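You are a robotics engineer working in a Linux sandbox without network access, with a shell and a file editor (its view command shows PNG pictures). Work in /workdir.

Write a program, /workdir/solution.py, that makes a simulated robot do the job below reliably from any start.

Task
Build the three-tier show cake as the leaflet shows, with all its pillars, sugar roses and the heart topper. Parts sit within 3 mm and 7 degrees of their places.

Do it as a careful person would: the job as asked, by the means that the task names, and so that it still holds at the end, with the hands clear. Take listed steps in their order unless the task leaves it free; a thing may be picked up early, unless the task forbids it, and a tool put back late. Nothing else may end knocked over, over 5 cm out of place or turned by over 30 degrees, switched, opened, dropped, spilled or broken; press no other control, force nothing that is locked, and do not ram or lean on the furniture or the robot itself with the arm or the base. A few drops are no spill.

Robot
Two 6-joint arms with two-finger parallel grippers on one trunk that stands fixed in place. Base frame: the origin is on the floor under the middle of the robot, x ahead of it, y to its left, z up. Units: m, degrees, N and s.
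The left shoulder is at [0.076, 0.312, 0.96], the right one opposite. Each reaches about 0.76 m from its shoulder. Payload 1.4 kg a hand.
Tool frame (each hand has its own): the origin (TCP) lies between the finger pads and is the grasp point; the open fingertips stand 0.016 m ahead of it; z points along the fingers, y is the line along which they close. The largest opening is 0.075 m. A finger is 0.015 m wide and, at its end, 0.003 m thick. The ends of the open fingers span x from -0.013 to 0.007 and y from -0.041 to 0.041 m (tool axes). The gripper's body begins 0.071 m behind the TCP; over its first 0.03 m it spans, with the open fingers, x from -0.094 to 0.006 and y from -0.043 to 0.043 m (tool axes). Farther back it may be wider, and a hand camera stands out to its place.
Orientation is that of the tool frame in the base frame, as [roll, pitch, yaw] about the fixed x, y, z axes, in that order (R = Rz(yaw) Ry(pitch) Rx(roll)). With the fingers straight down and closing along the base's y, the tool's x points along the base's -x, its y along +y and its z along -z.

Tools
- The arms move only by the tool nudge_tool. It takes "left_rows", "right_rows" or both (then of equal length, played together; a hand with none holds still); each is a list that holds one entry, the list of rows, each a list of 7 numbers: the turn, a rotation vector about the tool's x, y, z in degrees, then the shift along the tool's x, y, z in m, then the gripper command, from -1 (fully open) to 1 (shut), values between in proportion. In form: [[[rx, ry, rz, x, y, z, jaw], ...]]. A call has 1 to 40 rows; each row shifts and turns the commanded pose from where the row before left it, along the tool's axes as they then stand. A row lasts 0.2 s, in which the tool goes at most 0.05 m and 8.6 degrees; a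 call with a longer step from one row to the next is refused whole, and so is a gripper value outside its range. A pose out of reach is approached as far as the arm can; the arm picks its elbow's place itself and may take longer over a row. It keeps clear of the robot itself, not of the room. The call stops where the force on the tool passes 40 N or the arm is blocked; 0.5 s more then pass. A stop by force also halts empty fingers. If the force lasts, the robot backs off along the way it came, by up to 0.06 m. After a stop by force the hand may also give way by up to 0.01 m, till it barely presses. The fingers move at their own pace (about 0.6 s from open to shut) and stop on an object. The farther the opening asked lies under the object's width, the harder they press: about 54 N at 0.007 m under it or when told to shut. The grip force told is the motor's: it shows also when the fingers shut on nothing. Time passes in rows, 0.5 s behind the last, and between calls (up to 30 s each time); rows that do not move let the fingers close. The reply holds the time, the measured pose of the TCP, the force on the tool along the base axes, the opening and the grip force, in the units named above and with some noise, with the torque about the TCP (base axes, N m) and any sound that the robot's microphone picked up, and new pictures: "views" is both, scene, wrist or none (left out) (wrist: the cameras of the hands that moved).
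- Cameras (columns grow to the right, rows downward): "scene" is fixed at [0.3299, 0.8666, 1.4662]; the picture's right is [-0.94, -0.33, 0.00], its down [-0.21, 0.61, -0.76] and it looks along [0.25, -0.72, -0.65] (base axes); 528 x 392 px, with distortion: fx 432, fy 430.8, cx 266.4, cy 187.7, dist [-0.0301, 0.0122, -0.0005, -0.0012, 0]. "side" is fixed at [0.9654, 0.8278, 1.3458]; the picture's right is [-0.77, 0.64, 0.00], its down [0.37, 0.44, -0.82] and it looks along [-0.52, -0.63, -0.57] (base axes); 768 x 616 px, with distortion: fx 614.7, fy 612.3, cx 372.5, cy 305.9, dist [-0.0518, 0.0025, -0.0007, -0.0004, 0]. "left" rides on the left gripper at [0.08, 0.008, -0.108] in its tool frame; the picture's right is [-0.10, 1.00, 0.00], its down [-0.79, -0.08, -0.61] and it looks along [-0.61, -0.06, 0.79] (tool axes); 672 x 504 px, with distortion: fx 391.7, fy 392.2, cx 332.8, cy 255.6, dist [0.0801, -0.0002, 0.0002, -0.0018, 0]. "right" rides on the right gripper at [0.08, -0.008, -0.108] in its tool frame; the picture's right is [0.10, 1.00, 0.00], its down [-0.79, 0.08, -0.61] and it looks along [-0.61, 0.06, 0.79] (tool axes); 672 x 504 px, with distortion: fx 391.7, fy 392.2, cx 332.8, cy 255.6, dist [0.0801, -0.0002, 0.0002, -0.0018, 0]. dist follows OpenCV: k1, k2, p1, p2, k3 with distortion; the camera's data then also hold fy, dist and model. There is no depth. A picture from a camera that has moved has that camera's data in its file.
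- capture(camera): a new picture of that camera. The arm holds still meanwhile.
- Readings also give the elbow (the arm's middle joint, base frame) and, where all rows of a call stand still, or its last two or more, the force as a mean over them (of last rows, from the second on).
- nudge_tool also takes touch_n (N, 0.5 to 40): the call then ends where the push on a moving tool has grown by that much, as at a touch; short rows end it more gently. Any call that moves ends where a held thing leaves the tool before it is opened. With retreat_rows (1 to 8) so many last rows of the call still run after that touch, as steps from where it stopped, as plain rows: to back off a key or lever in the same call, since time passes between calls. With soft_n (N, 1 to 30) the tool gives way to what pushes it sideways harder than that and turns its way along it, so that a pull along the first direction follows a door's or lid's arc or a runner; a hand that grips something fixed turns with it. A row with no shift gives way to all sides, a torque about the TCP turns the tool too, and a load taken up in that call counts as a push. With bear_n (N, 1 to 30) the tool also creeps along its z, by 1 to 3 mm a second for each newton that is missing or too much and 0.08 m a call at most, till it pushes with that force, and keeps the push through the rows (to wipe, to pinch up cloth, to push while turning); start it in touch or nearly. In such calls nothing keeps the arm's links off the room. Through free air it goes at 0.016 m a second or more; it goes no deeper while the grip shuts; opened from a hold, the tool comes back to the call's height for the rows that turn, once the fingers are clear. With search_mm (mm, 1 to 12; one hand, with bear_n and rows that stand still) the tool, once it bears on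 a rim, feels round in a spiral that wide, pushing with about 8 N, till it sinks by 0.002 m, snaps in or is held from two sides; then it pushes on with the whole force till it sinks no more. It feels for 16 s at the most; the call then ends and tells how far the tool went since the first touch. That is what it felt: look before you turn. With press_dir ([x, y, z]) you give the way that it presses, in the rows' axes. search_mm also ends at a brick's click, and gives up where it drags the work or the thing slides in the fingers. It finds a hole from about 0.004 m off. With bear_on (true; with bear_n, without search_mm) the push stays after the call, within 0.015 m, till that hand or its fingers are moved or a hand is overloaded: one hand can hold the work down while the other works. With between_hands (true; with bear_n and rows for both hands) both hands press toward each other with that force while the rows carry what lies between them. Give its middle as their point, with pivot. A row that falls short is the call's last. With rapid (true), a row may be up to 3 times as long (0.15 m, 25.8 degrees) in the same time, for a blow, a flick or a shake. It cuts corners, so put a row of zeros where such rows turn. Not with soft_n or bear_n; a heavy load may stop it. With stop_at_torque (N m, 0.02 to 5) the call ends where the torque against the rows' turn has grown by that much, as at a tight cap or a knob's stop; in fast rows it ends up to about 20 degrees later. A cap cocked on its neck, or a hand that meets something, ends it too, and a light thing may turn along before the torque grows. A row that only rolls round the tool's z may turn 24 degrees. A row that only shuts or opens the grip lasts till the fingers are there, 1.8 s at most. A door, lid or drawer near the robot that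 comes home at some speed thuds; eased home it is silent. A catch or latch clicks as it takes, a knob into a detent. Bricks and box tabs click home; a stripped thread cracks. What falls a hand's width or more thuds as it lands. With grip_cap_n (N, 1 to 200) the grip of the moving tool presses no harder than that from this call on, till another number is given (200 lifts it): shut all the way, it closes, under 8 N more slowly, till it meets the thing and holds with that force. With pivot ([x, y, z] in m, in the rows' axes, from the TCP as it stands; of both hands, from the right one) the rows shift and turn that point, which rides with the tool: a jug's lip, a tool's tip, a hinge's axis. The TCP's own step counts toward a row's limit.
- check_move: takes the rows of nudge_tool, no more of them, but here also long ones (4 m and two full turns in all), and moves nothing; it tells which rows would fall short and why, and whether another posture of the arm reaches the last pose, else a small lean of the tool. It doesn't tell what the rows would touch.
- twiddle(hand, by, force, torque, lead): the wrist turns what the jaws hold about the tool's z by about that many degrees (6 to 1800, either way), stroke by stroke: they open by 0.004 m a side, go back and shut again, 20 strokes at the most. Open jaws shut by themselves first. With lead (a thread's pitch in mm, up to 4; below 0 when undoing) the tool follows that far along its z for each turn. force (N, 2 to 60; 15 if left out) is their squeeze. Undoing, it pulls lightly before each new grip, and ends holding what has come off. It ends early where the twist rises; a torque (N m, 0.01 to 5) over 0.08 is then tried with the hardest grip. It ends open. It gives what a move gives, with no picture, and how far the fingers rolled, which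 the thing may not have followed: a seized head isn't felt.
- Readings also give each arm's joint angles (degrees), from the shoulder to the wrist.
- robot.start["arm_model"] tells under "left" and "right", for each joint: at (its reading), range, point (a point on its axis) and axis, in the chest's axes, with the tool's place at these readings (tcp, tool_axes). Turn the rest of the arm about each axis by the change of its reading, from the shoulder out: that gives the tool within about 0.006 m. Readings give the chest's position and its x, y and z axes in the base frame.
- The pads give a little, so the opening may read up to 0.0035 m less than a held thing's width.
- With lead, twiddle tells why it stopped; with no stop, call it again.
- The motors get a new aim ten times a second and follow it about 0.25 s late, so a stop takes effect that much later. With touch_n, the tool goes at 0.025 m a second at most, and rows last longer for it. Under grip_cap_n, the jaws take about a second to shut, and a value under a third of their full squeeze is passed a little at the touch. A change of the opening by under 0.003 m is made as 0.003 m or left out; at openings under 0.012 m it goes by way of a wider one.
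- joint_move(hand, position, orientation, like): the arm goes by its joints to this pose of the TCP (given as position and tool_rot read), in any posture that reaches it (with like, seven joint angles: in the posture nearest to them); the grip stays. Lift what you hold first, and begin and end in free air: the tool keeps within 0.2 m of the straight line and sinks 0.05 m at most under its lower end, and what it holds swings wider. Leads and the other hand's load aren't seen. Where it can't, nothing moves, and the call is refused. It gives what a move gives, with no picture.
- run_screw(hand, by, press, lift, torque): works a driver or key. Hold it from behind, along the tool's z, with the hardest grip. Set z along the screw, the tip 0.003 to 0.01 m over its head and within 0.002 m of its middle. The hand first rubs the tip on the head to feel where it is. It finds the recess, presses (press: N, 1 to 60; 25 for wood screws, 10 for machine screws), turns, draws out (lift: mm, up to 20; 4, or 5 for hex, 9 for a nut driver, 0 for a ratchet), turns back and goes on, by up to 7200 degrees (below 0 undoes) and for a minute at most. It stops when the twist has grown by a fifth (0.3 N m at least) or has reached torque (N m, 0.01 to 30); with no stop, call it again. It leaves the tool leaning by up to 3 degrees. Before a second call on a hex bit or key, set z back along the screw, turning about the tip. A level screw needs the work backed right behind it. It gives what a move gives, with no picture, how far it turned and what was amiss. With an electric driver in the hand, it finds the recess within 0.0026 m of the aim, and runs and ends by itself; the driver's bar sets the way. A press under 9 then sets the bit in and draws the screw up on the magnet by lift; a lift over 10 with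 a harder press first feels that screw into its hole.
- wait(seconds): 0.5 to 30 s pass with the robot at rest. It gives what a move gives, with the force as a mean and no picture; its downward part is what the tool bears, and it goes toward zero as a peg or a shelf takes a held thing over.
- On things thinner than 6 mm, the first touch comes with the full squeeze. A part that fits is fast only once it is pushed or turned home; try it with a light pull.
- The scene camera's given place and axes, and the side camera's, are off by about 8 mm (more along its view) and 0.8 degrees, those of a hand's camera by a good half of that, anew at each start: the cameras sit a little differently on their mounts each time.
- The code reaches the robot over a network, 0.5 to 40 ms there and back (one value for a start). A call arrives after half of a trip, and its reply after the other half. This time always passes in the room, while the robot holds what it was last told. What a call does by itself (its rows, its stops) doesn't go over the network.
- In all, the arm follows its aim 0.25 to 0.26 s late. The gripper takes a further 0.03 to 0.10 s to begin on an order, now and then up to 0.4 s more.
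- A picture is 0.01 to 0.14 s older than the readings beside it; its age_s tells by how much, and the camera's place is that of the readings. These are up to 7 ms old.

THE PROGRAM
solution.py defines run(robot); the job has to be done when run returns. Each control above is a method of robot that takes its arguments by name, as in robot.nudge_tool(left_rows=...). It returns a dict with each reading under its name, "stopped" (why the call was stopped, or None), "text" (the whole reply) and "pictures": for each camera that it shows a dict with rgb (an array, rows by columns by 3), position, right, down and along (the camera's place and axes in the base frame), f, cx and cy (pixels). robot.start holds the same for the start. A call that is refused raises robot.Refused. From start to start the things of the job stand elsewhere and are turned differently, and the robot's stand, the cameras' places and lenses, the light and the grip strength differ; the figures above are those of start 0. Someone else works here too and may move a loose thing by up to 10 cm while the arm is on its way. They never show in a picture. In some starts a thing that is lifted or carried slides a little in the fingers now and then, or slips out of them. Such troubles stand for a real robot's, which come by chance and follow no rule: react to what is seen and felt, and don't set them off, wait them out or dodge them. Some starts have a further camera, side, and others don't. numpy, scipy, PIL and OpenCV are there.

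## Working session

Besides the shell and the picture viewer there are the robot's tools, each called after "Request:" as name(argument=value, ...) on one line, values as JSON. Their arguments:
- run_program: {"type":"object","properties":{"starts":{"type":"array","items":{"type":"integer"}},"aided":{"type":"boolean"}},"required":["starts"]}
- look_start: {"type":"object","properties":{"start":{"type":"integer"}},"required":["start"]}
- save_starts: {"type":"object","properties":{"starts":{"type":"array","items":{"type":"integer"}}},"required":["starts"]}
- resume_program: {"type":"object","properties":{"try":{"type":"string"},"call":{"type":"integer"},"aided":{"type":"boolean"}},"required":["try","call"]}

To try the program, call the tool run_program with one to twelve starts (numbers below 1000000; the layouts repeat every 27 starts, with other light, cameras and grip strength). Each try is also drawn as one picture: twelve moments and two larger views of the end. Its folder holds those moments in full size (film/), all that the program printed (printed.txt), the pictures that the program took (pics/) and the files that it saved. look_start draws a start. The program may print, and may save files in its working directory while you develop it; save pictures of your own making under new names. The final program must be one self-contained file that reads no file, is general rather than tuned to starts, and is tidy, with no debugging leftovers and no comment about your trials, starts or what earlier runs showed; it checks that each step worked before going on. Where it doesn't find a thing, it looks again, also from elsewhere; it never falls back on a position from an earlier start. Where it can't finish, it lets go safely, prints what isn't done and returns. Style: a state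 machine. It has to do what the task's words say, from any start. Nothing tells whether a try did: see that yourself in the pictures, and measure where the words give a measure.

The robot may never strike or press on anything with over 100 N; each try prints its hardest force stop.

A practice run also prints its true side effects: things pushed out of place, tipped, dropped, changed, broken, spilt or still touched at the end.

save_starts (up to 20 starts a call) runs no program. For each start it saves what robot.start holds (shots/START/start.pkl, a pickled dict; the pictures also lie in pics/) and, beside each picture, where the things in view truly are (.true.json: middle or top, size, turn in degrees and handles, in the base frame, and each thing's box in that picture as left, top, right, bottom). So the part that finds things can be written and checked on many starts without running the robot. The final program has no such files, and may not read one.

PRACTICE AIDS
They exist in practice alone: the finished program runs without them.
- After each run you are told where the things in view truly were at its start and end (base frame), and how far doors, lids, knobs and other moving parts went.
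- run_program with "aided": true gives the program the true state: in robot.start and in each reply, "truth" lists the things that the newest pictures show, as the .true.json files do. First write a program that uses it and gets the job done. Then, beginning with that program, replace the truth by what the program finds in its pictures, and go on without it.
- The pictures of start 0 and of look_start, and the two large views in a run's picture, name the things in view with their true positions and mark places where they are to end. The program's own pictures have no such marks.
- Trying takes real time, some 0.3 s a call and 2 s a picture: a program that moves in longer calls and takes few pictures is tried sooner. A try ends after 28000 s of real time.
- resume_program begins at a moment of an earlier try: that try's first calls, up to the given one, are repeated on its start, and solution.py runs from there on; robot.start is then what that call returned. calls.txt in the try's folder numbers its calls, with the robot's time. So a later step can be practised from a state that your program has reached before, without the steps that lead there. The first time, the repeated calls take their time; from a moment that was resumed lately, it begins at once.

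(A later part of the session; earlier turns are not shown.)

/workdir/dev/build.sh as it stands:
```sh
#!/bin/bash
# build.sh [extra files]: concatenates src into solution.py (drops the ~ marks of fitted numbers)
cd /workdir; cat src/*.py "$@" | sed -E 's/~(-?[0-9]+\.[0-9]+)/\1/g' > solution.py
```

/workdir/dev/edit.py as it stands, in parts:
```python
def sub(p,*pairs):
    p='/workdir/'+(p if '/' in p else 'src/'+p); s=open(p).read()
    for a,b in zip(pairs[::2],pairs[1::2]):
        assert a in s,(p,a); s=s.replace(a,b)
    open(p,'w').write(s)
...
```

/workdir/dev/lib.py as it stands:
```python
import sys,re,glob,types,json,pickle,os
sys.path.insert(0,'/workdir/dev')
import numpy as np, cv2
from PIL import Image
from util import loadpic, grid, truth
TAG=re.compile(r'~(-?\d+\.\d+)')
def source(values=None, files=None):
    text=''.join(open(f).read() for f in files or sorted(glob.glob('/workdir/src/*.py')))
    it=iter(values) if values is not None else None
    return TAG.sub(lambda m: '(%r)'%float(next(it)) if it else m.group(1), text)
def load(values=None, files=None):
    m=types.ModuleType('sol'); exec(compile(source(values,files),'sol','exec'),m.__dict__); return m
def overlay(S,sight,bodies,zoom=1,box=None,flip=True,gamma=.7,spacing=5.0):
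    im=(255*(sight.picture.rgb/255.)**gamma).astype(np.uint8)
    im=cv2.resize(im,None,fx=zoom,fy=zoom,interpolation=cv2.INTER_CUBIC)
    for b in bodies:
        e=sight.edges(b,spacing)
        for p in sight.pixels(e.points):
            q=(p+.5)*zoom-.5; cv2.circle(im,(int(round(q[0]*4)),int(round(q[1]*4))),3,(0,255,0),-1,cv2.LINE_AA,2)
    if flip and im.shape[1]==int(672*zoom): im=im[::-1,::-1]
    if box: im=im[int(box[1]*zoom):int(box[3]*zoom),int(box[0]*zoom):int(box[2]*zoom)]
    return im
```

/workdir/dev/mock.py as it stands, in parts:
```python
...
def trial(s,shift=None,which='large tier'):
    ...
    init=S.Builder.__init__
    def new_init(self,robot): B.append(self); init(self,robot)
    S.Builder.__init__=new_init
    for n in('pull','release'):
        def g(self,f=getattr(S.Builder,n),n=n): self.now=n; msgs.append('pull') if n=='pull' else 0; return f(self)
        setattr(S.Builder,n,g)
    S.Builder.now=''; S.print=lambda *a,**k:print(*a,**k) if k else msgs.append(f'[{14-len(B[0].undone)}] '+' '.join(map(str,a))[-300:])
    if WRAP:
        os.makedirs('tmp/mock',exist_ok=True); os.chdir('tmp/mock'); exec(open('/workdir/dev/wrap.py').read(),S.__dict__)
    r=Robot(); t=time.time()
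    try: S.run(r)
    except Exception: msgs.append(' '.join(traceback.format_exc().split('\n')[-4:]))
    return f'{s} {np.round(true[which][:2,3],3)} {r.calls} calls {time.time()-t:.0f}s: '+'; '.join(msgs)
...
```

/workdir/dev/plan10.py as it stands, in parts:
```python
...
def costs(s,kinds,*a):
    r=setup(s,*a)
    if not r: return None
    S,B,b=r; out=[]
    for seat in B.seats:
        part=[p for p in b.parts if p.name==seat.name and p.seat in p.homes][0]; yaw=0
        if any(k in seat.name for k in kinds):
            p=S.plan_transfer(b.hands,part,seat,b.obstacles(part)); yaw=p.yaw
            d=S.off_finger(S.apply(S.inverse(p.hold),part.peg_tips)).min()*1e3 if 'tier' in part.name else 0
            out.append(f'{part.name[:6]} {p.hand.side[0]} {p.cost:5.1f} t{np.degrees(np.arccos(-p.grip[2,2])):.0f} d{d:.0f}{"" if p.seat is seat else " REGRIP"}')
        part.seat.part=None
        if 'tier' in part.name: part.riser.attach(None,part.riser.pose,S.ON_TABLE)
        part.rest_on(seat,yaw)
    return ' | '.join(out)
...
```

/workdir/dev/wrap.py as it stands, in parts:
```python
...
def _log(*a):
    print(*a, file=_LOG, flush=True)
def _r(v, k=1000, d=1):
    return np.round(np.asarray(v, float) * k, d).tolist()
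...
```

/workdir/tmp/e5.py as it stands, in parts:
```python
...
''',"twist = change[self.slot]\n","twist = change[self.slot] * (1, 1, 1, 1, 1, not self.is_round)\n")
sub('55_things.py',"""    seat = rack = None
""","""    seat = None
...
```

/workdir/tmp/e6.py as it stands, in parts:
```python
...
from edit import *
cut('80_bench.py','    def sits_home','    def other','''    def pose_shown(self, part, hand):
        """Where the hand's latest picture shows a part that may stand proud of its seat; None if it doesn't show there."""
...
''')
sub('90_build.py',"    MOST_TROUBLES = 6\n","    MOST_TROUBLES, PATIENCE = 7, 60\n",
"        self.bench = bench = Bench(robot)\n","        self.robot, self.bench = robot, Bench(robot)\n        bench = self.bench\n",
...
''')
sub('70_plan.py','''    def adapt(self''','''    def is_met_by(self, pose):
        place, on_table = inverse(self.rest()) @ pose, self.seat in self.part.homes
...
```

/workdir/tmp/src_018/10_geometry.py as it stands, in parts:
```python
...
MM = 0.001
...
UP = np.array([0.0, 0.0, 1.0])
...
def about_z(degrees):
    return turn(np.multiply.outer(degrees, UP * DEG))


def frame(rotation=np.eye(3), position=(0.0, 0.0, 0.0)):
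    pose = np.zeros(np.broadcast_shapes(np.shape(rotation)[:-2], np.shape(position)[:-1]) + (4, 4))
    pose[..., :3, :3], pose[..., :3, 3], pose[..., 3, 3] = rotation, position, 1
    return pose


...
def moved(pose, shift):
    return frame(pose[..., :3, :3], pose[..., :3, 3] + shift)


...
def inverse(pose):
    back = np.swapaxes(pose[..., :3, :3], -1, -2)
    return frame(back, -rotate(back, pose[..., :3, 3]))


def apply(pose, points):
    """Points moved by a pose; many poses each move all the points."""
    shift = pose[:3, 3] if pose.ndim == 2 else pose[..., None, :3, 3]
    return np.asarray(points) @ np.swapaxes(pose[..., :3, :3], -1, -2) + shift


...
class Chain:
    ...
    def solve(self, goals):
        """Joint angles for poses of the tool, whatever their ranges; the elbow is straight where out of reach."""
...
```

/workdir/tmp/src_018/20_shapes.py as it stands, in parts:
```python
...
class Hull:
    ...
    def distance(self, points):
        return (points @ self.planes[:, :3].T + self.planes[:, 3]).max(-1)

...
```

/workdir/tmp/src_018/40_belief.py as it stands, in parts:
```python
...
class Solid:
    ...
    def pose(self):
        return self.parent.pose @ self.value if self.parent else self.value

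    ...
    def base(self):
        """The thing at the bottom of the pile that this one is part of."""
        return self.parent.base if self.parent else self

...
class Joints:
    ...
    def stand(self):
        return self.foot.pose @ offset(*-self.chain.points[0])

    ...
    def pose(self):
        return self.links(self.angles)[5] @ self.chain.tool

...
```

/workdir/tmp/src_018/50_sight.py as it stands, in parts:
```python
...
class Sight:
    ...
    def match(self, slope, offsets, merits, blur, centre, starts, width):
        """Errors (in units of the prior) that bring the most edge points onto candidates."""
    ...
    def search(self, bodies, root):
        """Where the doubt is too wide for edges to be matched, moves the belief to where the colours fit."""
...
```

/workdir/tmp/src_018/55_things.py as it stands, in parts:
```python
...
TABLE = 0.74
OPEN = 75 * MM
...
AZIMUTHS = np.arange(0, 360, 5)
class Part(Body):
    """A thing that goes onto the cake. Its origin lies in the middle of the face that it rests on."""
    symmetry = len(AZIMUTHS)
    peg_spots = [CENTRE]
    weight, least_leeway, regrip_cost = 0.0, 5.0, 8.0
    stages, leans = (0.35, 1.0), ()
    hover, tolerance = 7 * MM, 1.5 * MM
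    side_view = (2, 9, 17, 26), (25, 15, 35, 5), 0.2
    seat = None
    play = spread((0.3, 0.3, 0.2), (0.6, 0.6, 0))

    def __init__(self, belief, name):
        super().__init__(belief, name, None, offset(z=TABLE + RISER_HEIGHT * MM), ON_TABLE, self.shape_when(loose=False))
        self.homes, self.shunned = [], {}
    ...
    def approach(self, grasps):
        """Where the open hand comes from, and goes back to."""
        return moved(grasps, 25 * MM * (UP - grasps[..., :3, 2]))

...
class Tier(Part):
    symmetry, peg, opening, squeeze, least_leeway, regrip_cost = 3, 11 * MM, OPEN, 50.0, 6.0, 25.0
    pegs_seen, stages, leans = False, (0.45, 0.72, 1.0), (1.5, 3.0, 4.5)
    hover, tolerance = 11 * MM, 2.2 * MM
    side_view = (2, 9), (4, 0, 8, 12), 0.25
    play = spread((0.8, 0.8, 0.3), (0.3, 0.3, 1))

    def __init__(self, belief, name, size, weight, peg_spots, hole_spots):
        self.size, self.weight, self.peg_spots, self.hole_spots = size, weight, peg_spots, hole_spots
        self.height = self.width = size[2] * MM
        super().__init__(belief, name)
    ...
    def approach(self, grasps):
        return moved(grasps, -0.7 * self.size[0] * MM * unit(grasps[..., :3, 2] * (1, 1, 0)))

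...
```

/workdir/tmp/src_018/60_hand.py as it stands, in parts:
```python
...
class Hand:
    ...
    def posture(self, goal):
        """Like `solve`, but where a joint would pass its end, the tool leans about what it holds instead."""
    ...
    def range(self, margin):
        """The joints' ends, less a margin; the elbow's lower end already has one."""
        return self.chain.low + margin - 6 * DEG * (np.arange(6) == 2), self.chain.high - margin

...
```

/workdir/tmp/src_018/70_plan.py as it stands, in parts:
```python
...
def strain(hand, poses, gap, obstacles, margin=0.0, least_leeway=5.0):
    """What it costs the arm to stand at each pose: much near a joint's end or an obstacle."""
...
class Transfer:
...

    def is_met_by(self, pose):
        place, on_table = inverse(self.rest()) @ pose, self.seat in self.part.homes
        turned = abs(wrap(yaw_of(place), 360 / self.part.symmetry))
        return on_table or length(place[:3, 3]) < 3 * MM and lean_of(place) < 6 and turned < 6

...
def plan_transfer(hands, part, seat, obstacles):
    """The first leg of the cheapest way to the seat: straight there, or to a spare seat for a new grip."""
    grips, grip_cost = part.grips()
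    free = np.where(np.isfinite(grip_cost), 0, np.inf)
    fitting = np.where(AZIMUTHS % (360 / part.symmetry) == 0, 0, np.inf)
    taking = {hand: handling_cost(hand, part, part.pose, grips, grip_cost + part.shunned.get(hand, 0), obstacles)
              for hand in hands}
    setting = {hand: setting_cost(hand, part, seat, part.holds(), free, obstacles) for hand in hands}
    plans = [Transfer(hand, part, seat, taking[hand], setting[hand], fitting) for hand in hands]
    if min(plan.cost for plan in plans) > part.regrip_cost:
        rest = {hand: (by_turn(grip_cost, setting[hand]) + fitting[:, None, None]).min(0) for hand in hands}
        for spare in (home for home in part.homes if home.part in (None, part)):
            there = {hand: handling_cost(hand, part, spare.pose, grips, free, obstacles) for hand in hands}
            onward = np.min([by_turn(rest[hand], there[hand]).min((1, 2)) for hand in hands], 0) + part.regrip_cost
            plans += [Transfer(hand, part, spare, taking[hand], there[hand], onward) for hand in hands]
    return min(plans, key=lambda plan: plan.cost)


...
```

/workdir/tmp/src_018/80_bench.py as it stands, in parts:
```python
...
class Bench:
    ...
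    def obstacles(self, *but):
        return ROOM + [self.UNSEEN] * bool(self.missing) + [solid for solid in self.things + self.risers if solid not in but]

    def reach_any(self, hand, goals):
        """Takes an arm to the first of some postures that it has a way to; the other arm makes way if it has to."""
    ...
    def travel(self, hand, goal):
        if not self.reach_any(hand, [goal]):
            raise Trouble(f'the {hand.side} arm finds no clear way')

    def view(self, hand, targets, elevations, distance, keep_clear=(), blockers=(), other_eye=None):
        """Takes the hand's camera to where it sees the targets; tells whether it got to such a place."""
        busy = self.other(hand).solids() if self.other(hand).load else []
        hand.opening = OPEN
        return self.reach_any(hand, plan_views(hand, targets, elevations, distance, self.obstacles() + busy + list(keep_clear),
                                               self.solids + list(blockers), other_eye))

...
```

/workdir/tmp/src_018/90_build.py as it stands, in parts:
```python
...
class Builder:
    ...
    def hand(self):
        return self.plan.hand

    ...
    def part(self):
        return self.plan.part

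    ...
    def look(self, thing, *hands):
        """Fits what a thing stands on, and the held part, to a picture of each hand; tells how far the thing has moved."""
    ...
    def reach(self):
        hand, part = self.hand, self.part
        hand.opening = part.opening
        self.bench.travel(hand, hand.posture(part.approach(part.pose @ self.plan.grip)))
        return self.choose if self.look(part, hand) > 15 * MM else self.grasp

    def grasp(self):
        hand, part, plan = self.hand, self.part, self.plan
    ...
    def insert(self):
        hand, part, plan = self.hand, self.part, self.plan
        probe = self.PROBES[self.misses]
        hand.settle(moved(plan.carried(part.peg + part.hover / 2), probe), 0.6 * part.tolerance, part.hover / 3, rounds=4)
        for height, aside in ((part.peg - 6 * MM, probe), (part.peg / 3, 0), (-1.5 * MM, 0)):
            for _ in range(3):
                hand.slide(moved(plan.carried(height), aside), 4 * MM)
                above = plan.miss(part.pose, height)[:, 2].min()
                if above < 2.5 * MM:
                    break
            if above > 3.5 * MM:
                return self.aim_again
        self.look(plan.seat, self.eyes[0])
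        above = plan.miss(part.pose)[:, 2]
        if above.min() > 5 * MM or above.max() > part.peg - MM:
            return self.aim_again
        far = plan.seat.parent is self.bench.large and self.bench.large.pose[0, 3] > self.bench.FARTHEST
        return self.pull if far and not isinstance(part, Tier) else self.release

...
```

View /workdir/tmp/o.png

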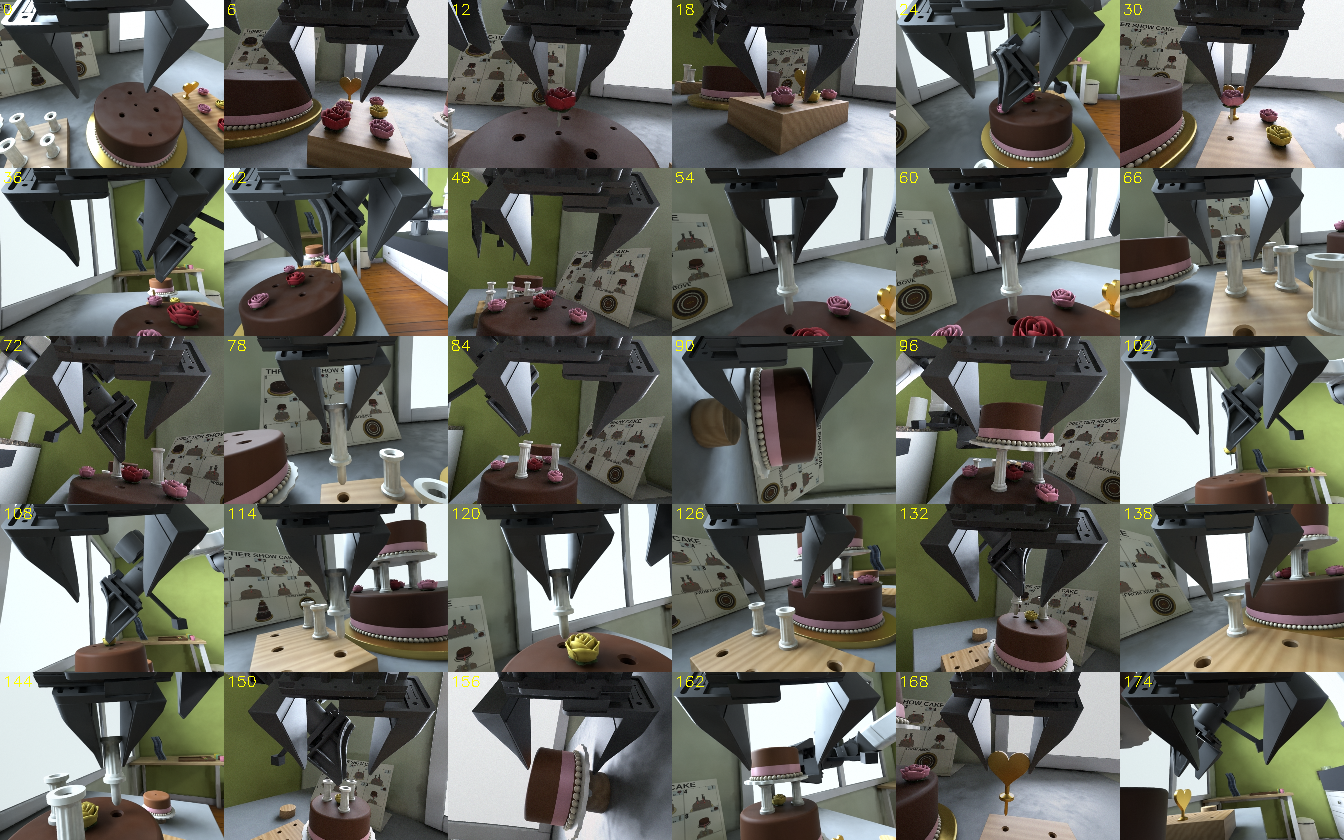

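View /workdir/runs/018_start100/film.png

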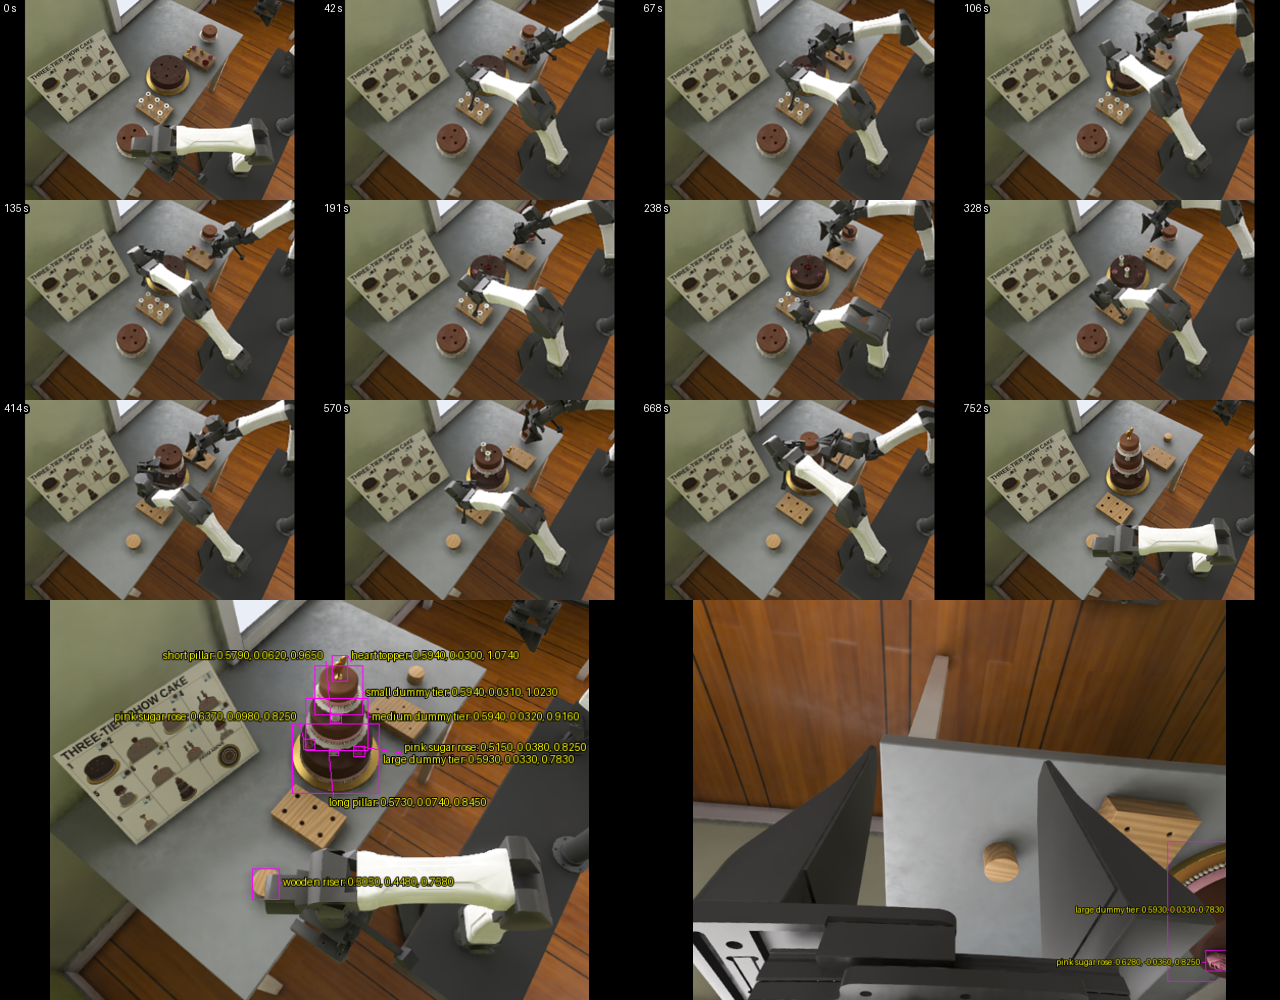

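```bash
cd /workdir && cat > dev/leaf.py <<'E'
from lib import *
S=load()
# rectify the leaflet: plane from four corners triangulated roughly by hand is not needed; use homography from the sharpest views
import itertools
cands=[]
for run in glob.glob('runs/018_start*')+glob.glob('runs/017_start*'):
    for f in sorted(glob.glob(run+'/pics/*.json')):
        d=json.load(open(f))
        if 'position' not in d or 'scene' in f or 'side' in f or 'true' in f: continue
        p=np.array(d['position']); t=np.array([.93,.25,.85]); v=t-p; dist=np.linalg.norm(v)
        c=v@np.array(d['along'])/dist
        if c>.93 and d['down'][2]>.6: cands.append((dist,f))
cands.sort(); print(len(cands),cands[:3])
ims=[]
for _,f in cands[:400:50][:4]:
    im=cv2.imread(f[:-4]+'png')[::-1,::-1]; ims.append((255*(im/255.)**.6).astype(np.uint8))
cv2.imwrite('tmp/o.png',np.vstack([np.hstack(ims[:2]),np.hstack(ims[2:4])]))
E
python3 dev/leaf.py
```

```text
1049 [(np.float64(0.4600509863047791), 'runs/017_start26/pics/258_left.json'), (np.float64(0.4615224804925542), 'runs/018_start107/pics/248_left.json'), (np.float64(0.4622080592114335), 'runs/017_start26/pics/263_left.json')]
```

View /workdir/tmp/o.png

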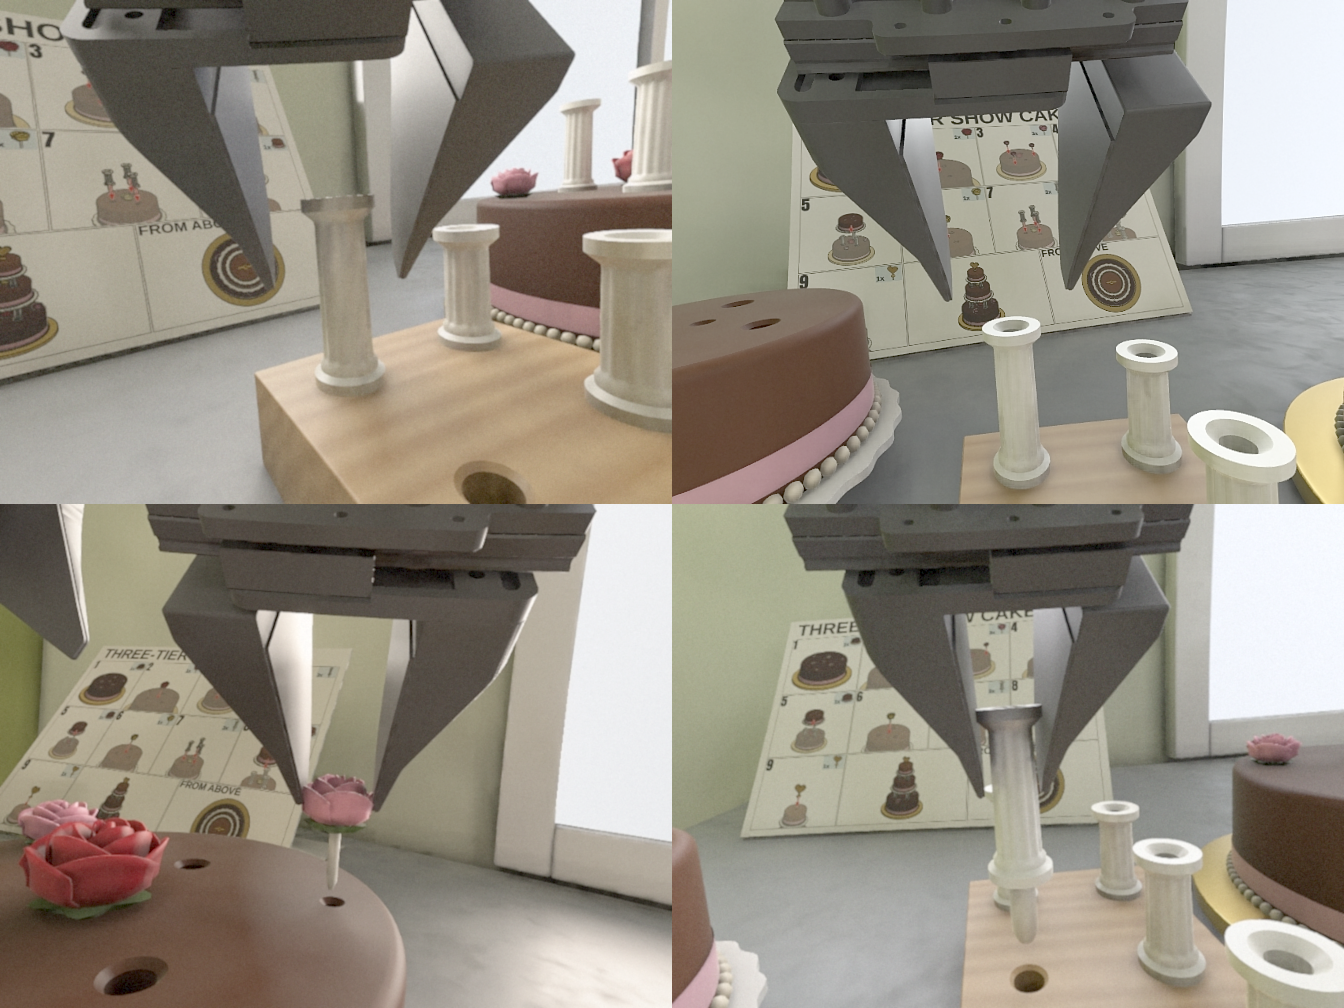

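```bash
cd /workdir && cat > dev/slid.py <<'E'
import sys,re,glob,numpy as np,collections
rows=[]
for d in sorted(sum([glob.glob('/workdir/runs/%03d_start*'%int(a)) for a in sys.argv[1:]],[])):
    seq=[]; state=''
    for l in open(d+'/log.txt'):
        m=re.match(r'== (\w+)',l)
        if m:
            state=m.group(1)
            if state=='reach': hand=re.search(r' (left|right) tilt',l).group(1)[0].upper(); seq=[]
            if state=='release' and len(seq)>1:
                p=np.array([s[1] for s in seq]); j=np.argmax(np.linalg.norm(np.diff(p,axis=0),axis=1))
                rows.append((np.linalg.norm(p[j+1]-p[j]),d[14:],name,seq[j][0],seq[j+1][0],(p[j+1]-p[j]).round(1)))
        m=re.match(r'\s+pic(\d+) (.) (.*?): ok.*inhand (\[.*?\])',l)
        if m and m.group(2)==hand: name=m.group(3); seq.append((state+m.group(1),eval(m.group(4))))
rows.sort(key=lambda r:-r[0]); print(len(rows),np.percentile([r[0] for r in rows],[50,90,99]).round(1))
for r in rows[:12]: print('%.1f'%r[0],*r[1:])
E
python3 dev/slid.py 17 18; grep -n "" runs/010_start0/calls.txt | sed -n 12,24p | cut -c1-200
```

```text
358 [0.4 0.9 2.7]
5.0 018_start106 heart lift178 align180 [0.2 3.7 3.3]
4.6 018_start107 heart lift166 align168 [-0.3  3.8  2.5]
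3.4 018_start107 small tier lift145 align147 [ 1.1 -3.1  0.9]
3.0 017_start12 yellow rose lift103 align105 [-1.2  2.7 -0.2]
2.6 017_start5 small tier lift149 align151 [ 0.2  2.5 -0.5]
2.5 018_start101 heart lift174 align176 [ 0.9  2.3 -0.3]
2.1 018_start120 short pillar lift127 align129 [-2.1 -0.4 -0.1]
2.1 018_start106 medium tier lift95 align97 [-0.9 -1.3  1.4]
2.0 018_start110 small tier lift146 align148 [-0.2 -2.   0. ]
1.8 017_start8 heart align179 align181 [-0.9  0.1  1.6]
1.8 017_start12 small tier align291 steady292 [1.  0.2 1.5]
1.8 018_start109 heart lift171 align173 [-1.   0.1  1.5]
12:12 23.0 s capture
13:13 26.4 s nudge_tool
14:14 26.4 s capture
15:15 30.3 s nudge_tool
16:16 30.3 s capture
17:17 35.5 s nudge_tool
18:18 35.5 s capture
19:19 42.9 s nudge_tool
20:20 46.0 s nudge_tool
21:21 46.0 s capture
22:22 50.2 s nudge_tool
23:23 50.2 s capture
24:24 54.6 s nudge_tool
```

```bash
cd /workdir && cat > tmp/e.py <<'E'
import sys; sys.path.insert(0,'dev')
from edit import *
sub('70_plan.py',"""    fitting = np.where(AZIMUTHS % (360 / part.symmetry) == 0, 0, np.inf)
""","""    fitting = np.where(AZIMUTHS % (360 / part.symmetry) == 0, part.turning_cost * (AZIMUTHS > 0), np.inf)
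""",
'''    def is_met_by(self, pose):''','''    def centring(self):
        """The way to take up the play in the hole, so that the tiers' offsets don't add up."""
        return np.clip(2 * (self.seat.base.pose - self.seat.parent.pose)[:3, 3], -MM, MM) * (1, 1, 0)

    def is_met_by(self, pose):''')
sub('55_things.py',"    weight, least_leeway, regrip_cost = 0.0, 5.0, 8.0\n","    weight, least_leeway, regrip_cost, turning_cost = 0.0, 5.0, 8.0, 0.0\n",
"""    symmetry, peg, opening, squeeze, least_leeway, regrip_cost = 3, 11 * MM, OPEN, 50.0, 6.0, 25.0
""","""    symmetry, peg, opening, squeeze = 3, 11 * MM, OPEN, 50.0
    least_leeway, regrip_cost, turning_cost = 6.0, 25.0, 4.0
""")
sub('90_build.py',"""        for height, aside in ((part.peg - 6 * MM, probe), (part.peg / 3, 0), (-1.5 * MM, 0)):
""","""        for height, aside in ((part.peg - 6 * MM, probe), (part.peg / 3, plan.centring()), (-1.5 * MM, plan.centring())):
""")
sub('dev/plan10.py',"d{d:.0f}","d{d:.0f} y{p.yaw}")
E
python3 tmp/e.py; (python3 -u dev/plan10.py 0 14 > tmp/a.txt 2>&1 & python3 -u dev/plan10.py 14 27 > tmp/b.txt 2>&1; wait); cat tmp/a.txt tmp/b.txt
```

```text
0 medium l   1.5 t86 d29 y0 | small  r   2.5 t82 d24 y0
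1 medium l   2.4 t84 d33 y0 | small  r   0.4 t86 d22 y0
2 medium l   9.5 t82 d20 y0 | small  r   1.0 t84 d23 y0
3 medium l   5.0 t84 d27 y0 | small  r   1.5 t84 d22 y0
4 medium l   6.3 t84 d21 y0 | small  r   0.5 t86 d23 y0
5 medium l   6.1 t88 d27 y0 | small  r   3.5 t82 d22 y0
6 medium l   6.3 t82 d23 y0 | small  r   1.4 t82 d26 y0
7 medium l   6.1 t88 d30 y0 | small  r   3.6 t86 d20 y0
8 medium l   4.5 t88 d34 y0 | small  r   5.5 t74 d20 y0
9 medium l   9.1 t82 d27 y0 | small  r   1.6 t82 d20 y0
10 medium l  11.9 t82 d27 y0 | small  r   1.9 t82 d23 y0
11 medium l   3.9 t88 d23 y0 | small  r   5.1 t74 d20 y0
12 medium l  12.2 t82 d29 y0 | small  r   5.8 t74 d17 y0
13 medium l   9.8 t82 d20 y0 | small  r   0.9 t84 d20 y0
14 medium l   5.6 t84 d26 y0 | small  r   2.3 t80 d23 y0
15 medium l  10.3 t82 d18 y0 | small  r   2.6 t80 d22 y0
16 medium l   4.4 t86 d24 y0 | small  r   1.6 t82 d20 y0
17 medium l   8.4 t84 d24 y0 | small  r   2.2 t80 d20 y0
18 medium l   2.7 t84 d25 y0 | small  r   1.9 t82 d23 y0
19 medium l   3.1 t84 d38 y0 | small  r   1.5 t82 d22 y0
20 medium l  10.2 t86 d18 y0 | small  r   3.2 t86 d24 y0
21 medium l   6.8 t86 d28 y0 | small  r   0.5 t86 d21 y0
22 medium l   2.9 t84 d38 y0 | small  r   0.9 t86 d20 y0
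23 medium l   5.7 t88 d23 y0 | small  r   4.2 t82 d24 y0
24 medium l   4.8 t86 d28 y0 | small  r   2.5 t80 d20 y0
25 medium l  16.3 t78 d33 y0 | small  r   2.4 t80 d20 y0
26 medium l   7.6 t82 d44 y0 | small  r   2.6 t86 d22 y0
```

```bash
cd /workdir && cat > dev/emu.py <<'E'


# ================================================================ development: emulated moves (the belief is shifted)
_RNG = [None]; _TODO = {}
def _free(b, thing, pose):
    pts = np.concatenate([apply(pose, h.corners) for h in thing.shape.hulls]); pts[:, 2] = TABLE + .008
    if not (.44 < pose[0, 3] < (.64 if thing is b.large else .68) and abs(pose[1, 3]) < .48): return False
    for o in b.things:
        if not o.parent and o is not thing:
            q = apply(inverse(moved(o.pose, (0, 0, TABLE - o.pose[2, 3]))), pts); q[:, 2] = .003
            if o.shape.hulls[0].distance(q).min() < -.02: return False
    return True
def _shift(b, thing):
    r = _RNG[0]
    for _ in range(200):
        a, d = r.uniform(0, 6.283), r.uniform(.04, .1); pose = moved(thing.value, (d * np.cos(a), d * np.sin(a), 0)) @ frame(about_z(r.uniform(-12, 12)))
        if _free(b, thing, pose):
            _log('   EMU', thing.name, 'really lies off by', _r((thing.value - pose)[:2, 3], d=0)); print('emu', thing.name, _r((thing.value - pose)[:2, 3], d=0)); thing.value = pose; return
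def _emu(name):
    f = getattr(Builder, name)
    def g(self):
        b = self.bench
        if _RNG[0] is None:
            _RNG[0] = r = np.random.default_rng(int(abs(np.sum(self.robot.start['left_position'])) * 1e6))
            _TODO.update({(int(r.choice([0, 0, 1, 4])), str(r.choice(['choose', 'carry', 'carry']))): b.large})
            _TODO.update({(int(r.choice([2, 3, 8])), 'choose'): b.racks[1], (int(r.choice([5, 9])), 'choose'): b.racks[0], (7, 'choose'): b.medium, (12, 'reach' if r.random() < .5 else 'choose'): b.small})
        thing = _TODO.pop((14 - len(self.undone), name), None)
        if thing: _shift(b, thing)
        return f(self)
    setattr(Builder, name, g)
for _n in ('choose', 'carry', 'reach'): _emu(_n)
E
sed -i "s|exec(open('/workdir/dev/wrap.py').read(),S.__dict__)|exec(open('/workdir/dev/wrap.py').read()+(open(f'/workdir/dev/{WRAP}.py').read() if WRAP!='1' else ''),S.__dict__)|" dev/mock.py; (WRAP=emu python3 -u dev/mock.py 7 8 & WRAP=emu python3 -u dev/mock.py 3 4; wait)
```

```text
3 [0.608 0.028] 143 calls 130s: [4] emu large tier [76.0, 41.0]; [5] emu pillar rack [68.0, -68.0]; [7] emu medium tier [-94.0, 4.0]; [7] the left arm finds no clear way; [7] the left arm finds no clear way; [7] the left arm finds no clear way; [7] the left arm finds no clear way; [7] the left arm finds no clear way; [7] the left arm finds no clear way; [7] the left arm finds no clear way; [7] not done: medium tier, yellow rose, short pillar, short pillar, short pillar, small tier, heart; [7] placed 7/14, 236 calls, 93 pictures, 130 s
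7 [0.596 0.026] 239 calls 217s: [0] emu large tier [-8.0, 75.0]; [3] emu flower rack [-4.0, 47.0]; [5] emu pillar rack [-7.0, -46.0]; [7] emu medium tier [66.0, -13.0]; [7] the left arm finds no clear way; [7] the left arm finds no clear way; [12] emu small tier [19.0, 64.0]; [12] the right arm finds no clear way; [12] the right arm finds no clear way; [12] the right arm finds no clear way; [12] the right arm finds no clear way; [12] the right arm finds no clear way; [12] the right arm finds no clear way; [12] the right arm finds no clear way; [12] not done: small tier, heart; [12] placed 12/14, 395 calls, 156 pictures, 217 s
```

```bash
cd /workdir && cat dev/why.py | head -40; WRAP=emu python3 -u dev/mock.py 3 4 >/dev/null; grep -A22 "EMU medium" tmp/mock/log.txt | cut -c1-170
```

```text
import mock,sys,numpy as np
from mock import *
load0=mock.load
def worst(S,hand,angles,gap,obstacles,margin=0.):
    out=[]
    for o in obstacles:
        c=S.clearance(hand,angles,gap,[o],margin)[0]
        if c<1: out.append((round(float(c),2),getattr(o,'name',None) or ('room%d'%S.ROOM.index(o) if o in S.ROOM else 'arm' if o.halo else 'riser/unseen')))
    return sorted(out)[:3]
def load():
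    S=load0(); pr=S.plan_route
    def plan_route(hand,goal,obstacles):
        r=pr(hand,goal,obstacles)
        if r is None:
            gap=max(hand.gap,hand.opening); import inspect
            print('  NOROUTE',hand.side,[f.function for f in inspect.stack()[2:5]],'load',hand.load and hand.load.name,'leeway %.1f'%hand.chain.leeway(goal),'goal',worst(S,hand,goal,gap,obstacles),'start',worst(S,hand,hand.angles,gap,obstacles),np.degrees(hand.angles).round(),np.degrees(goal).round())
        return r
    S.plan_route=plan_route; return S
mock.load=load
for s in range(int(sys.argv[1]),int(sys.argv[2])):
    a=(np.array(sys.argv[3:5],float),*sys.argv[5:]) if len(sys.argv)>3 else ()
    print(mock.trial(s,*a) or (s+27<40 and mock.trial(s+27,*a)),flush=True)
   EMU medium tier really lies off by [-94.0, 4.0]
== choose [46s c210] 
== post_watcher [54s c210] 
      c211 R rows 5 at [579.3, -84.1, 927.9] lead [-0.2, -0.5, -2.7] gap 75.0 bias [-0.0, 0.0, -0.0]
   pic85 R large tier: ok  moved 0.0mm 0.0deg at [608.0, 28.0, 740.0] yaw -8.0  0.0s
== reach [55s c212] medium tier left tilt 88 cost 4.5 seat medium tier
      c213 L rows 25 at [515.1, 458.0, 811.1] lead [-1.2, 0.1, -2.1] gap 75.0 bias [-0.0, 0.0, -0.0]
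   pic86 L medium tier: ok  moved 93.9mm 9.7deg at [524.0, 407.0, 776.0] yaw 2.0  0.0s
== choose [56s c214] 
== post_watcher [65s c214] 
      c215 R rows 4 at [579.3, -84.1, 927.9] lead [-0.2, -0.5, -2.7] gap 75.0 bias [-0.0, 0.0, -0.0]
   pic87 R large tier: ok  moved 0.0mm 0.0deg at [608.0, 28.0, 740.0] yaw -8.0  0.0s
== reach [66s c216] medium tier left tilt 84 cost 5.0 seat medium tier
      c217 R rows 17 at [274.4, -452.6, 987.8] lead [-2.1, -0.1, 1.3] gap 75.0 bias [-0.0, 0.0, -0.0]
   TROUBLE the left arm finds no clear way
== recover [67s c217] 
== survey [67s c217] 
== choose [67s c217] 
== post_watcher [75s c217] 
      c218 R rows 17 at [578.8, -86.3, 927.3] lead [0.3, 1.8, -2.1] gap 75.0 bias [-0.0, 0.0, -0.0]
   pic88 R large tier: ok  moved 0.0mm 0.0deg at [608.0, 28.0, 740.0] yaw -8.0  0.0s
== reach [76s c219] medium tier left tilt 84 cost 5.0 seat medium tier
      c220 R rows 17 at [274.4, -452.6, 987.8] lead [-2.1, -0.1, 1.3] gap 75.0 bias [-0.0, 0.0, -0.0]
```

```bash
cd /workdir && cat > tmp/e.py <<'E'
import sys; sys.path.insert(0,'dev')
from edit import *
sub('80_bench.py','''    def view(self, hand, targets''','''    def overlook(self, hand, pose):
        """Takes the hand to where it is over a pose, and above the loose things wherever they may stand."""
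        poses = moved(pose, np.outer(np.arange(20, 150, 10) * MM, UP))
        clear = np.isfinite(strain(hand, poses, hand.opening, self.obstacles() + [self.UNSEEN]))
        return self.reach_any(hand, hand.solve(poses)[clear][:1])

    def view(self, hand, targets''')
sub('90_build.py','''        hand.opening = part.opening
        self.bench.travel(hand, hand.posture(part.approach(part.pose @ self.plan.grip)))
''','''        hand.opening = part.opening
        if self.bench.overlook(hand, part.approach(part.pose @ self.plan.grip)) and self.look(part, hand) > 15 * MM:
            return self.choose
        self.bench.travel(hand, hand.posture(part.approach(part.pose @ self.plan.grip)))
''')
E
python3 tmp/e.py; (WRAP=emu python3 -u dev/mock.py 7 8 > tmp/a.txt & sleep 1; WRAP=emu python3 -u dev/mock.py 3 4; wait; cat tmp/a.txt)
```

```text
3 [0.608 0.028] 297 calls 123s: [4] emu large tier [76.0, 41.0]; [5] emu pillar rack [68.0, -68.0]; [7] emu medium tier [-94.0, 4.0]; [8] emu flower rack [25.0, -34.0]; [12] emu small tier [38.0, -41.0]; [14] the cake is built; [14] placed 14/14, 492 calls, 195 pictures, 123 s
7 [0.596 0.026] 296 calls 135s: [0] emu large tier [-8.0, 75.0]; [3] emu flower rack [-4.0, 47.0]; [5] emu pillar rack [-7.0, -46.0]; [7] emu medium tier [66.0, -13.0]; [12] emu small tier [19.0, 64.0]; [12] the right arm finds no clear way; [14] the cake is built; [14] placed 14/14, 493 calls, 197 pictures, 135 s
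```

```bash
cd /workdir && dev/build.sh dev/wrap.py dev/emu.py && rm -rf tmp/src_019 && cp -r src tmp/src_019
```

```text
(no output)
```

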